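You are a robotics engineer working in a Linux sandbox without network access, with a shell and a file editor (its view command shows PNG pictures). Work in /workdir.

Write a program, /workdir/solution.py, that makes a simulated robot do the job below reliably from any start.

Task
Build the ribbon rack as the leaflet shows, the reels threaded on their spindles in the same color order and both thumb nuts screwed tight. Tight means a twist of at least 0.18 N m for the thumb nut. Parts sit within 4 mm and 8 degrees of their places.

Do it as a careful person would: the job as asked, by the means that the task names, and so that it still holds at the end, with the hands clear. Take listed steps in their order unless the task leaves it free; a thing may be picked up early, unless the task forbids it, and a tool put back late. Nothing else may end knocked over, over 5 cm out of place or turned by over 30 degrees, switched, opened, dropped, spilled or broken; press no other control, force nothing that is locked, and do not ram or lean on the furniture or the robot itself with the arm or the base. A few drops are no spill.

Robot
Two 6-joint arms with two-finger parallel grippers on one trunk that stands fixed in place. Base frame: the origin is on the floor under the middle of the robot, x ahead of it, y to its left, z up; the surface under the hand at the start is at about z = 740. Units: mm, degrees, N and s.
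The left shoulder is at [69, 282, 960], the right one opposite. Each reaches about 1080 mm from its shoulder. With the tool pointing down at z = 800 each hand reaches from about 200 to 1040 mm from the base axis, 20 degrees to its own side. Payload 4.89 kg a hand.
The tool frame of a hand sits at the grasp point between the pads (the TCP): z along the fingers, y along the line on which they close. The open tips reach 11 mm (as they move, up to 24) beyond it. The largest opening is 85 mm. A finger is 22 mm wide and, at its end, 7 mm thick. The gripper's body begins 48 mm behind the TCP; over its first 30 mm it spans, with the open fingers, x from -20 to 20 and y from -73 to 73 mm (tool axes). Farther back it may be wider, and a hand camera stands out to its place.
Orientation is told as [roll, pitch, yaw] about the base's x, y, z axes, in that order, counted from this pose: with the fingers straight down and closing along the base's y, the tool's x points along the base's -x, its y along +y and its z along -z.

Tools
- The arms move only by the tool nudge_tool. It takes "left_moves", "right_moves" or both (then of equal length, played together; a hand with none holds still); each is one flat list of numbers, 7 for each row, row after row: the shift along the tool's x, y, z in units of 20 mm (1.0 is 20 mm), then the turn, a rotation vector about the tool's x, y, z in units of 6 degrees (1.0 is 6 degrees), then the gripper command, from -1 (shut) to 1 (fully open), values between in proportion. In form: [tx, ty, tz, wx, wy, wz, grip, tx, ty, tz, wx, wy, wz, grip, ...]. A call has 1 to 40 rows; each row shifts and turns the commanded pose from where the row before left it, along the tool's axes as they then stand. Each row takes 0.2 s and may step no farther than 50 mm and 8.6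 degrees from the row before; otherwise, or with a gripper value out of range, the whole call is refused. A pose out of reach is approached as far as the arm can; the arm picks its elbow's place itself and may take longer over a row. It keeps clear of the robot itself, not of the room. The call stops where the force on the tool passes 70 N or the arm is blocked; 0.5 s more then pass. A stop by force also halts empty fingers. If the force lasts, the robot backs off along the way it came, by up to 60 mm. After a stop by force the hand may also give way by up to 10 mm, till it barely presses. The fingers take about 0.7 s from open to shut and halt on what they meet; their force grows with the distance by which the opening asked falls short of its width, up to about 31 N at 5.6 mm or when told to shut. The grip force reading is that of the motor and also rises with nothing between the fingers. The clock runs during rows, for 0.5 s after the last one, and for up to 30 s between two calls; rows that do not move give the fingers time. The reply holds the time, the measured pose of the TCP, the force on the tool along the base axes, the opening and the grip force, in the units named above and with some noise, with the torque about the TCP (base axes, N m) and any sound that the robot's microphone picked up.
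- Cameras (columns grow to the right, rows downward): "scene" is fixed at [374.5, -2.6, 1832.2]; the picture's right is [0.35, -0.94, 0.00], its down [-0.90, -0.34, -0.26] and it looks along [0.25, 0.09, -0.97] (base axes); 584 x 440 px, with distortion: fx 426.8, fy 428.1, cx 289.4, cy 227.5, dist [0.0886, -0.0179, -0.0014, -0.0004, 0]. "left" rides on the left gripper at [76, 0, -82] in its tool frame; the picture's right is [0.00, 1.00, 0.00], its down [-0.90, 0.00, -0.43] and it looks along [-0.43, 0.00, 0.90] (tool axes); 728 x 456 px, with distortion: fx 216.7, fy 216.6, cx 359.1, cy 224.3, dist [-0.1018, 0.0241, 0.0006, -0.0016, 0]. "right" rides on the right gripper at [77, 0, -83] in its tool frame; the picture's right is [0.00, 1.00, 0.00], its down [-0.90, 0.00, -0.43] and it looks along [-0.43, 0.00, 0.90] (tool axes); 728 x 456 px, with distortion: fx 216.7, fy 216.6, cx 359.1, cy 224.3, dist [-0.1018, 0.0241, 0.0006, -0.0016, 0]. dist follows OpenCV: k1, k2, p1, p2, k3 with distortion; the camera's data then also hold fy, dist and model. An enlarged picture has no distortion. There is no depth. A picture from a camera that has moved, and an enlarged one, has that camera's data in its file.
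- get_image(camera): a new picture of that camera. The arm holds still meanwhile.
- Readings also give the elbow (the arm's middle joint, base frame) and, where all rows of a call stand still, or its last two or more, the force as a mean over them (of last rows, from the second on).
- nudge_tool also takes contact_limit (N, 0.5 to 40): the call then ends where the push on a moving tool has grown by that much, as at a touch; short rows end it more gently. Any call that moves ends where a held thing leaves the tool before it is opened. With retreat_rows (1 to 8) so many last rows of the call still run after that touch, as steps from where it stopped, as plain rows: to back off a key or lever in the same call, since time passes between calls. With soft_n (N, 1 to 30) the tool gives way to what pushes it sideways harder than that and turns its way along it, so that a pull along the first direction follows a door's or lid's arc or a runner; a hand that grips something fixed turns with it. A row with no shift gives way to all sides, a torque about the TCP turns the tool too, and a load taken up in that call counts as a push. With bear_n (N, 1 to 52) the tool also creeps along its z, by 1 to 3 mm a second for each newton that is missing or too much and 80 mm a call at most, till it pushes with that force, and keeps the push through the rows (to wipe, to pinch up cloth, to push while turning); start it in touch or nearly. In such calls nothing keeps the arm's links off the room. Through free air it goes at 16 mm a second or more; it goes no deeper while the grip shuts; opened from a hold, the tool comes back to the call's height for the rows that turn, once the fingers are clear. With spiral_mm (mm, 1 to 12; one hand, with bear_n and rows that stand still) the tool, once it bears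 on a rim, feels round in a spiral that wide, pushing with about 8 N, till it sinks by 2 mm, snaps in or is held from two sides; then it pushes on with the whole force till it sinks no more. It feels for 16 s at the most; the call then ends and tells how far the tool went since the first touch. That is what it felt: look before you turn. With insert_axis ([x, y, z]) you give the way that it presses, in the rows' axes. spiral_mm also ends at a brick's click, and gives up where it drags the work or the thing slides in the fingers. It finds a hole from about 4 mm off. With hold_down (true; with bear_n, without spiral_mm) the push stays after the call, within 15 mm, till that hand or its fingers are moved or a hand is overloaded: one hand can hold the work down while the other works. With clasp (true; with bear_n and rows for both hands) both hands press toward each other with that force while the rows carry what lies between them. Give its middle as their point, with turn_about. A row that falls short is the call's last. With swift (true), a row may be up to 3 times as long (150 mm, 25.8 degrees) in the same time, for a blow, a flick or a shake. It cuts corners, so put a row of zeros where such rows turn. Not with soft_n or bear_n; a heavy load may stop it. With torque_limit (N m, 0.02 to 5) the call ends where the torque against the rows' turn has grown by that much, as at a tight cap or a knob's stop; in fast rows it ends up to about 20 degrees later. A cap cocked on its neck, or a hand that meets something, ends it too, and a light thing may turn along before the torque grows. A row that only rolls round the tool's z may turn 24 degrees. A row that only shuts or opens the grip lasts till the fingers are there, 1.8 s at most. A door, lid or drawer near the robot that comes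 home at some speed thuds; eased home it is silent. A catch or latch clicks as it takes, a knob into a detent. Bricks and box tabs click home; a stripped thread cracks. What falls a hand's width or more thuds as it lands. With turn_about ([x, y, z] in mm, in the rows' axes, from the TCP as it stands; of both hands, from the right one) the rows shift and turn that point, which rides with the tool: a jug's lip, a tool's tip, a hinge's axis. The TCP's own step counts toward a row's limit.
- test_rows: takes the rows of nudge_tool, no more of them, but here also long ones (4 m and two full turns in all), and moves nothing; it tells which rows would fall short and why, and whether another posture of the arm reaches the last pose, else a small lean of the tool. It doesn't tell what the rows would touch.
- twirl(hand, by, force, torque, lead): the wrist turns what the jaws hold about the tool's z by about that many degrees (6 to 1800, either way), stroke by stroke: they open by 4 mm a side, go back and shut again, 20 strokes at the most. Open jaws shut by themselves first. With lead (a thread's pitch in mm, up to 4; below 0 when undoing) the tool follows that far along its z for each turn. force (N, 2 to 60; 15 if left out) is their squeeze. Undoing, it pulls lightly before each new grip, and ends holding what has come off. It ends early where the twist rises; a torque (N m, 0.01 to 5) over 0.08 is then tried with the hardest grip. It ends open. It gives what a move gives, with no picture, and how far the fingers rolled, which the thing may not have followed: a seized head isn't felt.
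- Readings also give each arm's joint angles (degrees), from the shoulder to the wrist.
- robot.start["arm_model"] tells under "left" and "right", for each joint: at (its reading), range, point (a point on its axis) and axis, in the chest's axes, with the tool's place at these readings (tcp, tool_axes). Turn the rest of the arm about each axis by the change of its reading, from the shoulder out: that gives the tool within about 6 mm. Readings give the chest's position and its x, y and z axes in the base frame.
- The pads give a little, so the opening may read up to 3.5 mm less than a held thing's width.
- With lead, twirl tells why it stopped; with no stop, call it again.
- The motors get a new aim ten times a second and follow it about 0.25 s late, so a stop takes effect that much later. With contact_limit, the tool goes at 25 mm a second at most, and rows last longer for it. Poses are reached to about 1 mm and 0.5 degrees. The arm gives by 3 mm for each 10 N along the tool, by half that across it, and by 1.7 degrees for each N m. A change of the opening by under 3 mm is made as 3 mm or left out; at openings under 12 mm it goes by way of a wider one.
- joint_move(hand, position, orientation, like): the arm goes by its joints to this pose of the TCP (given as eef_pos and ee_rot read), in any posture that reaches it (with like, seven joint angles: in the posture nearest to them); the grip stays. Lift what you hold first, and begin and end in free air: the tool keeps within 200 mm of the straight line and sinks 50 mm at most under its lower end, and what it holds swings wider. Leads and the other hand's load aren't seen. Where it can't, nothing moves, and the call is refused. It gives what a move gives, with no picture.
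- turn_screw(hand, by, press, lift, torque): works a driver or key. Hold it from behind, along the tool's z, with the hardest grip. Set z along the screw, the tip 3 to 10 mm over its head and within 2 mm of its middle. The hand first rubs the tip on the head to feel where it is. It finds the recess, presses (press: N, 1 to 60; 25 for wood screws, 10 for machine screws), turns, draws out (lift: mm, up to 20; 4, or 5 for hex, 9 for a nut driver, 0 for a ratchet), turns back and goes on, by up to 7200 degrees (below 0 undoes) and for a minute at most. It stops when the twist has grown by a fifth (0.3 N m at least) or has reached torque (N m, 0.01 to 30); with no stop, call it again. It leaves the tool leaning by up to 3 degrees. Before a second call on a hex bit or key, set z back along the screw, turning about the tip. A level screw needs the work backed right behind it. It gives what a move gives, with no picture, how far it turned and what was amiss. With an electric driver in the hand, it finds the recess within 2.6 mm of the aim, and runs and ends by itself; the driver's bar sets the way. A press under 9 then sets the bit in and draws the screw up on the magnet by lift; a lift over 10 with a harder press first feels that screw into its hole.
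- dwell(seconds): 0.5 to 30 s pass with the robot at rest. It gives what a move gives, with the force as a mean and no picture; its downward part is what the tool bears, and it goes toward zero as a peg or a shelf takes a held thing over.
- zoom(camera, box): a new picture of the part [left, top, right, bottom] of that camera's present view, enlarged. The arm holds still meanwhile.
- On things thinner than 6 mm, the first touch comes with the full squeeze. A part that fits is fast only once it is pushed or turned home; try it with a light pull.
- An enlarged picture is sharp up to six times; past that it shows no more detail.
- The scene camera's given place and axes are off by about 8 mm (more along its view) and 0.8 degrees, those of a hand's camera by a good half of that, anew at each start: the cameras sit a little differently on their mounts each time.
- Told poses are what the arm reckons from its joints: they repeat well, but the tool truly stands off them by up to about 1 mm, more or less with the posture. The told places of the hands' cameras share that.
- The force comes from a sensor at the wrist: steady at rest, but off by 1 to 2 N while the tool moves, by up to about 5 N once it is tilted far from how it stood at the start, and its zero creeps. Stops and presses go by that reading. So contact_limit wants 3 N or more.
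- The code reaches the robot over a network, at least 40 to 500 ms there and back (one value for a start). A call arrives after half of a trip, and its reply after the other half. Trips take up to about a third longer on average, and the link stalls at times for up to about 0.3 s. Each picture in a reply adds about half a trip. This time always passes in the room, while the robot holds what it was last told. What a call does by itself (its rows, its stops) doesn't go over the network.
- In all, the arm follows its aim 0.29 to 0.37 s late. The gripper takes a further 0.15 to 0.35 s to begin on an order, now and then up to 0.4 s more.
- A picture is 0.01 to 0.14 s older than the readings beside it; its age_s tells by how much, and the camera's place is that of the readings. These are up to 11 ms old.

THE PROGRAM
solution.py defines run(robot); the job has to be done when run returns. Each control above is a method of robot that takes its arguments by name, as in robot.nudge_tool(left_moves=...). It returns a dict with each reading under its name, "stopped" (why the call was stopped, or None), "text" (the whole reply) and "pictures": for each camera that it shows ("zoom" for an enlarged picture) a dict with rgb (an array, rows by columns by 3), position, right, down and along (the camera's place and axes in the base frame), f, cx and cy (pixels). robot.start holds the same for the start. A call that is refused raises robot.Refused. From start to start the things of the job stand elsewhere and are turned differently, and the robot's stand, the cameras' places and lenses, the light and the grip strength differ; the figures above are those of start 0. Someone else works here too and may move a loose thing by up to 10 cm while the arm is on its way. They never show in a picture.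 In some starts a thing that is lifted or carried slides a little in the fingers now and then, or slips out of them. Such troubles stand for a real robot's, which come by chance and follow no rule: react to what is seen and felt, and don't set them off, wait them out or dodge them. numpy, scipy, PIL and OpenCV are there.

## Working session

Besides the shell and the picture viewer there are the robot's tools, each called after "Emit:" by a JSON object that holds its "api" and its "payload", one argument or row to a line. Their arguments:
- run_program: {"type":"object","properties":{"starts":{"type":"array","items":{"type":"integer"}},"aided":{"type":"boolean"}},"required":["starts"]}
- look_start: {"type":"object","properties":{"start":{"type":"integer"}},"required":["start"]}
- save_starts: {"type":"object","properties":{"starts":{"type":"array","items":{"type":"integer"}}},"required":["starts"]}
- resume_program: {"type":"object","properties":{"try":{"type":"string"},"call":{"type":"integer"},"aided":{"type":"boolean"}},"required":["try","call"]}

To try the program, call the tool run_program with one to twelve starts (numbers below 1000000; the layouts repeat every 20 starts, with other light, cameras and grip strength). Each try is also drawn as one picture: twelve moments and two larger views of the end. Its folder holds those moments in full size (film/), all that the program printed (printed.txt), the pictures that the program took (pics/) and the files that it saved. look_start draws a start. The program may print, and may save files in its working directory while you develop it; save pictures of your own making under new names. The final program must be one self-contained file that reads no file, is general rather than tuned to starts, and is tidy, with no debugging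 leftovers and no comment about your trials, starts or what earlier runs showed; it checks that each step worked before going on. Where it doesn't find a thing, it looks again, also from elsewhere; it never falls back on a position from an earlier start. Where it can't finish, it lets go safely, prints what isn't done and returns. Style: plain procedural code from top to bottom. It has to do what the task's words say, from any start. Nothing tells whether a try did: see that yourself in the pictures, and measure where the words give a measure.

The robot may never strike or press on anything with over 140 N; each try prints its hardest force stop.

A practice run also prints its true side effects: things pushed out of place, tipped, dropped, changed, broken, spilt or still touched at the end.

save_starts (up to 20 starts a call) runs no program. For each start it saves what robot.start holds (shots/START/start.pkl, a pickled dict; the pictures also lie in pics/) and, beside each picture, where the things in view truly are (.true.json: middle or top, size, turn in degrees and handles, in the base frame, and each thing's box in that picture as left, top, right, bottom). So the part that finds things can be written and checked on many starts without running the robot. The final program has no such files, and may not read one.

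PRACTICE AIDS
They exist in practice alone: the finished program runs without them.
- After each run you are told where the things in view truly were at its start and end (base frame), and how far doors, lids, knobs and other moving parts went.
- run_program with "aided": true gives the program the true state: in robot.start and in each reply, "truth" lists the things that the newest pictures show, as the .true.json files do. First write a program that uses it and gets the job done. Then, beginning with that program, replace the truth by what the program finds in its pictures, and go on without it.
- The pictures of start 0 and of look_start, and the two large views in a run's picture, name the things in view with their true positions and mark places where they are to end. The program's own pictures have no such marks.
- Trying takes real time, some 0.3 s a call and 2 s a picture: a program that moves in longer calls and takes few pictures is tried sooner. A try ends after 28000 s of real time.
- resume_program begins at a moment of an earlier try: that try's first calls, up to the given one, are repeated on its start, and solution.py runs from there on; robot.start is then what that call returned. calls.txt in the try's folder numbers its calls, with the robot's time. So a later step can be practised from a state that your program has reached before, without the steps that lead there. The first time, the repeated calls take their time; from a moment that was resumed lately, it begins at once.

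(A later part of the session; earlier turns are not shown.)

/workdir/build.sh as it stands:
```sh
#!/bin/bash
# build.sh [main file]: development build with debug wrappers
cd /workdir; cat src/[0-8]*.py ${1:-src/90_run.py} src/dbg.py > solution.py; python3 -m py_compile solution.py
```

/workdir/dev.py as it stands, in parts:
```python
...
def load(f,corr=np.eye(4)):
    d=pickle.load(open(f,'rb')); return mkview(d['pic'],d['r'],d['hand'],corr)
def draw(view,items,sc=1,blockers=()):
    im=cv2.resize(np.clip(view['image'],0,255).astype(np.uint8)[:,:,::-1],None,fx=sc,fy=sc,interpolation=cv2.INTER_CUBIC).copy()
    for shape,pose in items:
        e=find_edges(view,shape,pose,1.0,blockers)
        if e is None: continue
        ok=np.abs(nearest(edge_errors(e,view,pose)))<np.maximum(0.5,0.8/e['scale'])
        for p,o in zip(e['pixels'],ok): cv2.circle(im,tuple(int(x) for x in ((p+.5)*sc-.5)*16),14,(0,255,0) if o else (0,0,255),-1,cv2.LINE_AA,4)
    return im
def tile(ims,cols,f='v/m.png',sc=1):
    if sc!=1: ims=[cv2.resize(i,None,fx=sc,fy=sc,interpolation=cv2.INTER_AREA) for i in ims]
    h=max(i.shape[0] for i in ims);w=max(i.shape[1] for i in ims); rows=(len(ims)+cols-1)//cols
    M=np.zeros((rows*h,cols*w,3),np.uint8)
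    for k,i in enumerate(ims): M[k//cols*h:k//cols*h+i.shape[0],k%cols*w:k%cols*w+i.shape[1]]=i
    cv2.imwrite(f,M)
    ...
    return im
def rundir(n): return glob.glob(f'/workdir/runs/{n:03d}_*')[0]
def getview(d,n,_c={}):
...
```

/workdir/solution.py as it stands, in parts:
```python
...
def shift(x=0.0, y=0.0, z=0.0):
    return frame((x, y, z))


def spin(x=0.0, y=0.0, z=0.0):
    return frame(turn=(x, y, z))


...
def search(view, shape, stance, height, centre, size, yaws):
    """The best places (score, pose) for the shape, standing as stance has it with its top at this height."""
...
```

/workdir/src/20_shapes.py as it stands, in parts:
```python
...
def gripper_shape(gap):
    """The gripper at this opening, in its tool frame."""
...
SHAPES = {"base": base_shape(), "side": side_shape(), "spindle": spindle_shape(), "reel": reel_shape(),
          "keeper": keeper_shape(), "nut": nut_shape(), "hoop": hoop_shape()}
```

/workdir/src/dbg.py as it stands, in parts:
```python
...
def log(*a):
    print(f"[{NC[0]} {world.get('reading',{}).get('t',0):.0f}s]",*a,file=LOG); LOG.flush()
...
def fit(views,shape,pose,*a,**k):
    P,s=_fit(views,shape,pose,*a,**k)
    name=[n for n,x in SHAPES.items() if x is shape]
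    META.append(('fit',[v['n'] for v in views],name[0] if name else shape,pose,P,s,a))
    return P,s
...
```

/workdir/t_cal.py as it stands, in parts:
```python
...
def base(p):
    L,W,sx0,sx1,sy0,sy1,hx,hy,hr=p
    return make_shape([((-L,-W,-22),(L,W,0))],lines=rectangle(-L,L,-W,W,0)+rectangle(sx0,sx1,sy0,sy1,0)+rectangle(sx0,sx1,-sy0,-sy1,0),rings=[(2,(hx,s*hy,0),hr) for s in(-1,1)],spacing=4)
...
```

View /workdir/v/m.png

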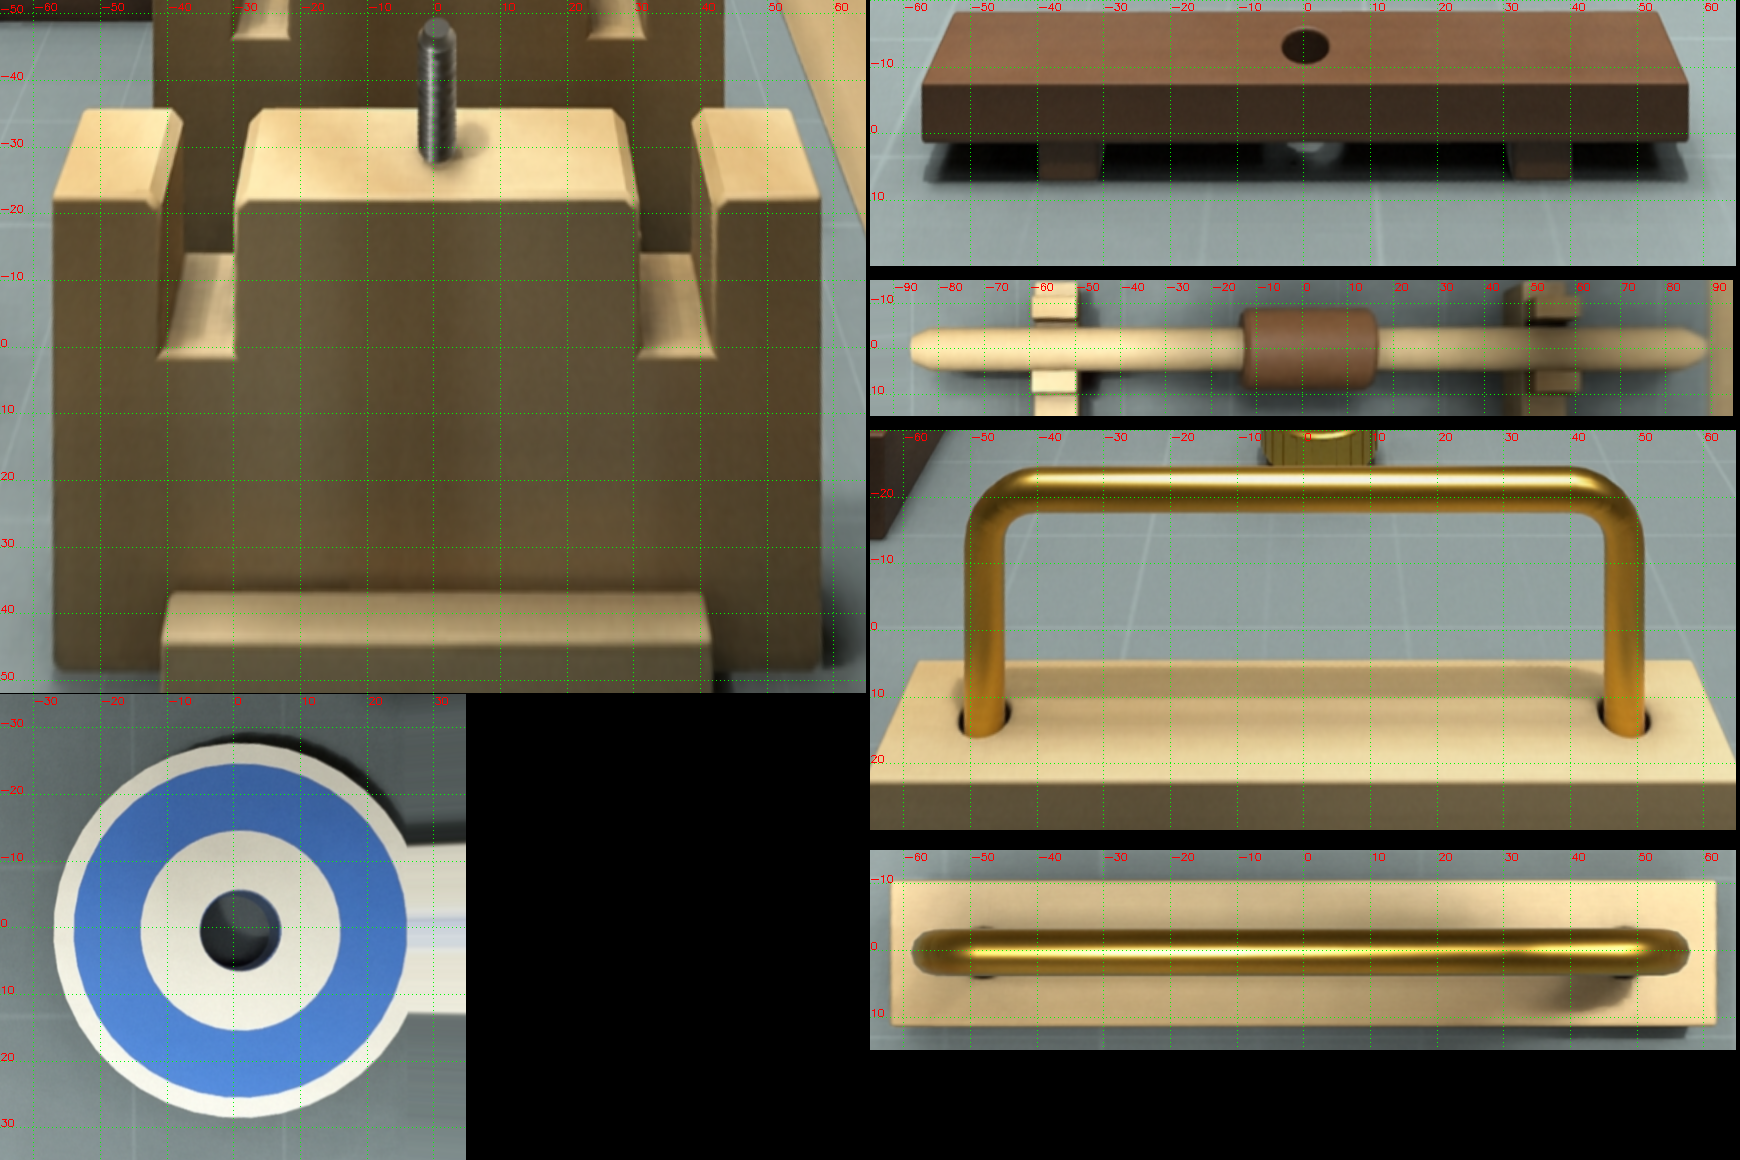

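```bash
cd /workdir; ls runs/006_start3/pics/*.png | xargs -n1 basename | tr '\n' ' '; python3 - <<'E'
import re
s=open('dev.py').read()
i=s.index('def rundir')
s=s[:i]+'''def rundir(n,s=None): return sorted(glob.glob(f'/workdir/runs/{n:03d}_*'+('' if s is None else f'start{s}')))[0]
_meta={}
def meta(d):
    if d not in _meta: _meta[d]=pickle.load(open(d+'/meta.pkl','rb'))
    return _meta[d]
def getview(d,n):
    vs=[x for x in meta(d) if x[0]=='view' and x[1]>0]; k=[x[1] for x in vs].index(n); m=vs[k]; v=dict(m[2])
    fs=[f for f in sorted(glob.glob(f'{d}/pics/*.png'),key=lambda f:int(f.split('/')[-1].split('_')[0])) if not f.split('/')[-1].startswith('000')]
    f=fs[k+len(fs)-len(vs)]
    v['image']=cv2.GaussianBlur(cv2.imread(f)[:,:,::-1].astype(np.float32),(0,0),0.7); v['blockers']=[(gripper_shape(m[3]),v['tool'])]; v['gap']=m[3]; v['n']=n
    return v
def label(im,t): cv2.putText(im,str(t),(4,20),0,0.7,(0,0,255),2); return im
def showviews(d,ns,cols=3,sc=0.7,fits=True):
    ims=[]
    for n in ns:
        dd,n=(n if isinstance(n,tuple) else (d,n))
        v=getview(dd,n); last={}
        for x in meta(dd):
            if fits and x[0]=='fit' and n in x[1]: last[x[2] if isinstance(x[2],str) else 'x%d'%len(x[2]['rods'])]=(SHAPES[x[2]] if isinstance(x[2],str) else x[2],x[4])
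        ims.append(label(draw(v,list(last.values())),n))
    tile(ims,cols,sc=sc)
'''
open('dev.py','w').write(s)
E
python3 -c "
from dev import *
a,b=rundir(6,3),rundir(6,12)
showviews(a,[15,19,21,25,40,42,(b,19),(b,25),(b,42)],3,0.8)"
```

```text
000_left.png 000_right.png 000_scene.png 004_zoom.png 007_zoom.png 009_zoom.png 012_zoom.png 014_zoom.png 017_zoom.png 019_right.png 022_right.png 024_right.png 026_right.png 029_right.png 031_zoom.png 035_zoom.png 038_zoom.png 040_zoom.png 043_zoom.png 045_zoom.png 048_zoom.png 050_left.png 053_left.png 
```

View /workdir/v/m.png

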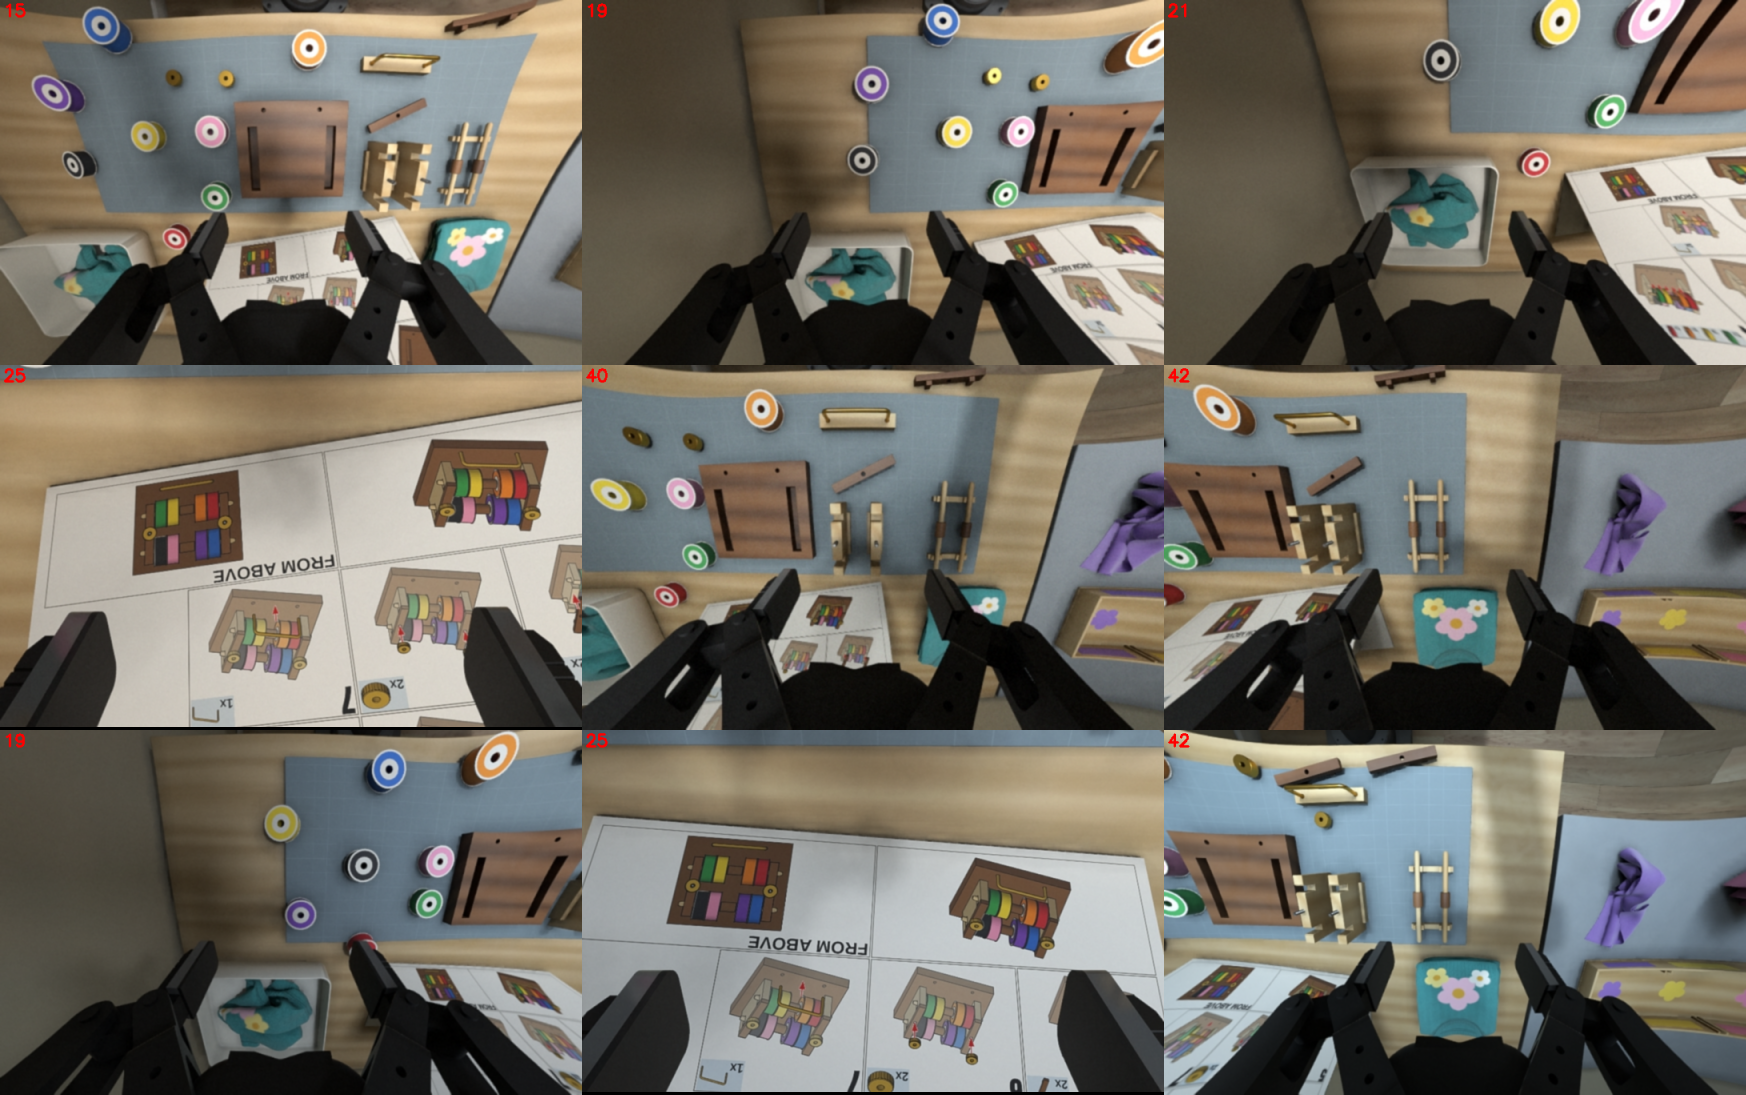

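```bash
cd /workdir
cat > t3.py <<'E'
from dev import *
import time
ST={'reel':[(np.eye(4),19,[0],(3,3,5,8,8,0))],'nut':[(np.eye(4),8,[0],(3,3,4,3,3,0))],
'keeper':[(np.eye(4),13,np.arange(0,180,4),(4,4,5,2,4,3)),(shift(0,0,-8)@spin(x=90),12,np.arange(0,360,4),(4,5,4,2,3,3))],
'side':[(np.eye(4),72,np.arange(-12,13,3),(4,4,2,1,1,2))],'spindle':[(np.eye(4),17,np.arange(-12,13,2),(4,3,2,0,1,2))],'hoop':[(np.eye(4),50,np.arange(78,103,3),(4,3,2,2,1,2))]}
for d,ns in ((rundir(6,3),(15,19,40)),(rundir(6,12),(15,40))):
  for n in ns:
    v=getview(d,n); print('---',d[-8:],n)
    for k,sts in ST.items():
      for stance,h,yaws,spread in sts:
        t=time.time(); hits=search(v,SHAPES[k],stance,748+h,v['pose'][:2,3]+(20,0),260,yaws); t=time.time()-t; out=[]
        for sc,P in hits[:(7 if k=='reel' else 4)]:
            Q,s=fit([v],SHAPES[k],P,spread,4); out.append(f'{sc:.2f}/{s:.2f}@{Q[0,3]:.0f},{Q[1,3]:.0f},{Q[2,3]:.0f}')
        print(k,f'{t:.1f}s',' '.join(out))
E
python3 t3.py
```

```text
--- 6_start3 15
reel 0.1s 0.97/0.88@618,-70,774 0.89/0.83@747,-241,775 0.71/0.68@869,-247,777 0.40/0.50@750,-358,768 0.32/0.37@1007,-163,766 0.31/0.17@655,-302,764 0.26/0.48@1006,-186,766
nut 0.1s 0.95/0.90@657,-211,759 0.90/0.83@650,-308,758 0.66/0.40@879,-257,758 0.63/0.40@609,-71,757
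keeper 0.8s 0.88/0.90@719,102,755 0.81/0.70@803,-170,762 0.73/0.75@797,-28,760 0.68/0.54@639,92,764
keeper 1.5s 0.76/0.26@793,-16,751 0.70/0.46@799,-186,755 0.67/0.35@654,77,753 0.66/0.34@828,37,751
side 0.2s 0.82/0.85@825,56,819 0.78/0.80@825,116,820 0.56/0.46@795,-26,820 0.56/0.43@796,-170,819
spindle 0.2s 0.53/0.53@815,40,766 0.53/0.51@799,39,766 0.51/0.48@843,40,766 0.50/0.40@784,-30,766
hoop 0.2s 0.99/0.35@661,61,797 0.96/0.84@635,85,798 0.91/0.28@577,54,798 0.90/0.39@577,-181,798
--- 6_start3 19
reel 0.1s 0.98/0.81@670,-522,769 0.96/0.68@800,-541,769 0.96/0.75@750,-372,772 0.86/0.74@572,-407,768 0.33/0.17@650,-308,772 0.31/0.30@868,-268,772
nut 0.1s 0.97/0.88@649,-303,758 0.84/0.43@564,-405,755 0.78/0.43@798,-543,756 0.75/0.45@747,-362,757
keeper 0.7s 0.58/0.39@550,-321,759 0.56/0.36@551,-540,760 0.55/0.37@551,-308,761 0.53/0.32@549,-359,758
keeper 1.4s 0.60/0.36@633,-748,752 0.58/0.29@551,-494,752 0.57/0.32@558,-508,751 0.57/0.33@670,-748,752
side 0.2s 0.35/0.48@736,-537,820 0.34/0.14@689,-692,820 0.34/0.50@737,-520,820 0.33/0.21@665,-693,819
spindle 0.2s 0.66/0.47@656,-742,765 0.65/0.51@739,-742,765 0.65/0.52@692,-742,766 0.60/0.53@830,-742,765
hoop 0.2s 0.85/0.31@964,-552,798 0.84/0.43@578,-491,798 0.80/0.26@578,-519,798 0.77/0.33@577,-309,798
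--- 6_start3 40
reel 0.1s 0.97/0.85@617,-69,772 0.37/0.33@848,257,769 0.37/0.37@781,257,767 0.30/0.28@741,257,773 0.29/0.38@894,82,764 0.27/0.26@847,-17,767 0.25/0.42@888,257,768
nut 0.1s 0.65/0.38@607,-80,757 0.56/0.35@780,40,757 0.54/0.54@783,116,756 0.45/0.37@850,120,755
keeper 0.7s 0.82/0.96@720,94,762 0.76/0.60@797,-33,764 0.67/0.51@637,79,759 0.65/0.51@570,231,764
keeper 1.4s 0.78/0.52@796,-46,746 0.75/0.70@558,235,751 0.73/0.40@758,3,754 0.72/0.47@819,-4,754
side 0.2s 0.79/0.91@825,115,818 0.77/0.88@825,55,821 0.59/0.28@796,8,820 0.59/0.32@778,-138,820
spindle 0.2s 0.80/0.38@784,-3,765 0.71/0.69@816,236,763 0.69/0.62@817,285,765 0.59/0.38@783,-32,765
hoop 0.3s 0.99/0.41@660,78,798 0.98/0.91@636,84,800 0.91/0.47@587,216,798 0.77/0.51@859,-115,797
--- _start12 15
reel 0.1s 0.98/0.89@494,-52,771 0.97/0.90@729,-106,773 0.91/0.88@652,-101,772 0.50/0.92@513,-218,770 0.38/0.19@575,208,766 0.36/0.48@902,-56,770 0.28/0.14@488,91,767
nut 0.1s 0.95/0.88@570,215,757 0.95/0.85@484,95,752 0.69/0.44@732,-116,757 0.60/0.37@484,-58,758
keeper 0.8s 0.91/0.89@498,197,765 0.81/0.72@697,-22,761 0.77/0.89@695,121,760 0.65/0.48@536,240,757
keeper 1.5s 0.75/0.32@695,132,753 0.70/0.31@552,223,753 0.69/0.37@697,-30,753 0.69/0.45@503,196,750
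side 0.2s 0.83/0.89@723,205,818 0.78/0.84@722,264,819 0.58/0.48@693,121,820 0.57/0.40@665,121,820
spindle 0.2s 0.54/0.36@681,118,765 0.53/0.40@706,188,766 0.52/0.65@762,188,766 0.52/0.61@747,188,766
hoop 0.3s 0.99/0.31@560,208,798 0.99/0.59@527,173,797 0.97/0.59@533,221,798 0.97/0.89@532,234,796
--- _start12 40
reel 0.1s 0.40/0.35@745,404,769 0.40/0.31@678,405,766 0.33/0.31@638,405,767 0.32/0.19@576,213,766 0.30/0.52@786,407,764 0.28/0.16@488,94,770 0.28/0.31@719,233,766
nut 0.1s 0.96/0.80@571,213,757 0.93/0.86@487,92,759 0.57/0.49@679,267,754 0.57/0.34@680,192,756
keeper 0.7s 0.92/0.81@498,198,764 0.82/0.78@478,358,761 0.79/0.61@696,116,766 0.64/0.57@511,199,761
keeper 1.4s 0.78/0.51@696,103,748 0.74/0.40@656,152,754 0.72/0.48@718,146,756 0.71/0.42@676,152,752
side 0.2s 0.85/0.86@724,264,820 0.83/0.85@724,204,819 0.59/0.30@694,155,820 0.58/0.32@673,155,821
spindle 0.2s 0.74/0.60@714,385,765 0.74/0.39@686,146,766 0.73/0.70@713,435,765 0.57/0.40@690,115,765
hoop 0.2s 0.99/0.84@534,232,799 0.99/0.51@560,242,797 0.99/0.51@560,227,798 0.96/0.47@523,210,798
```

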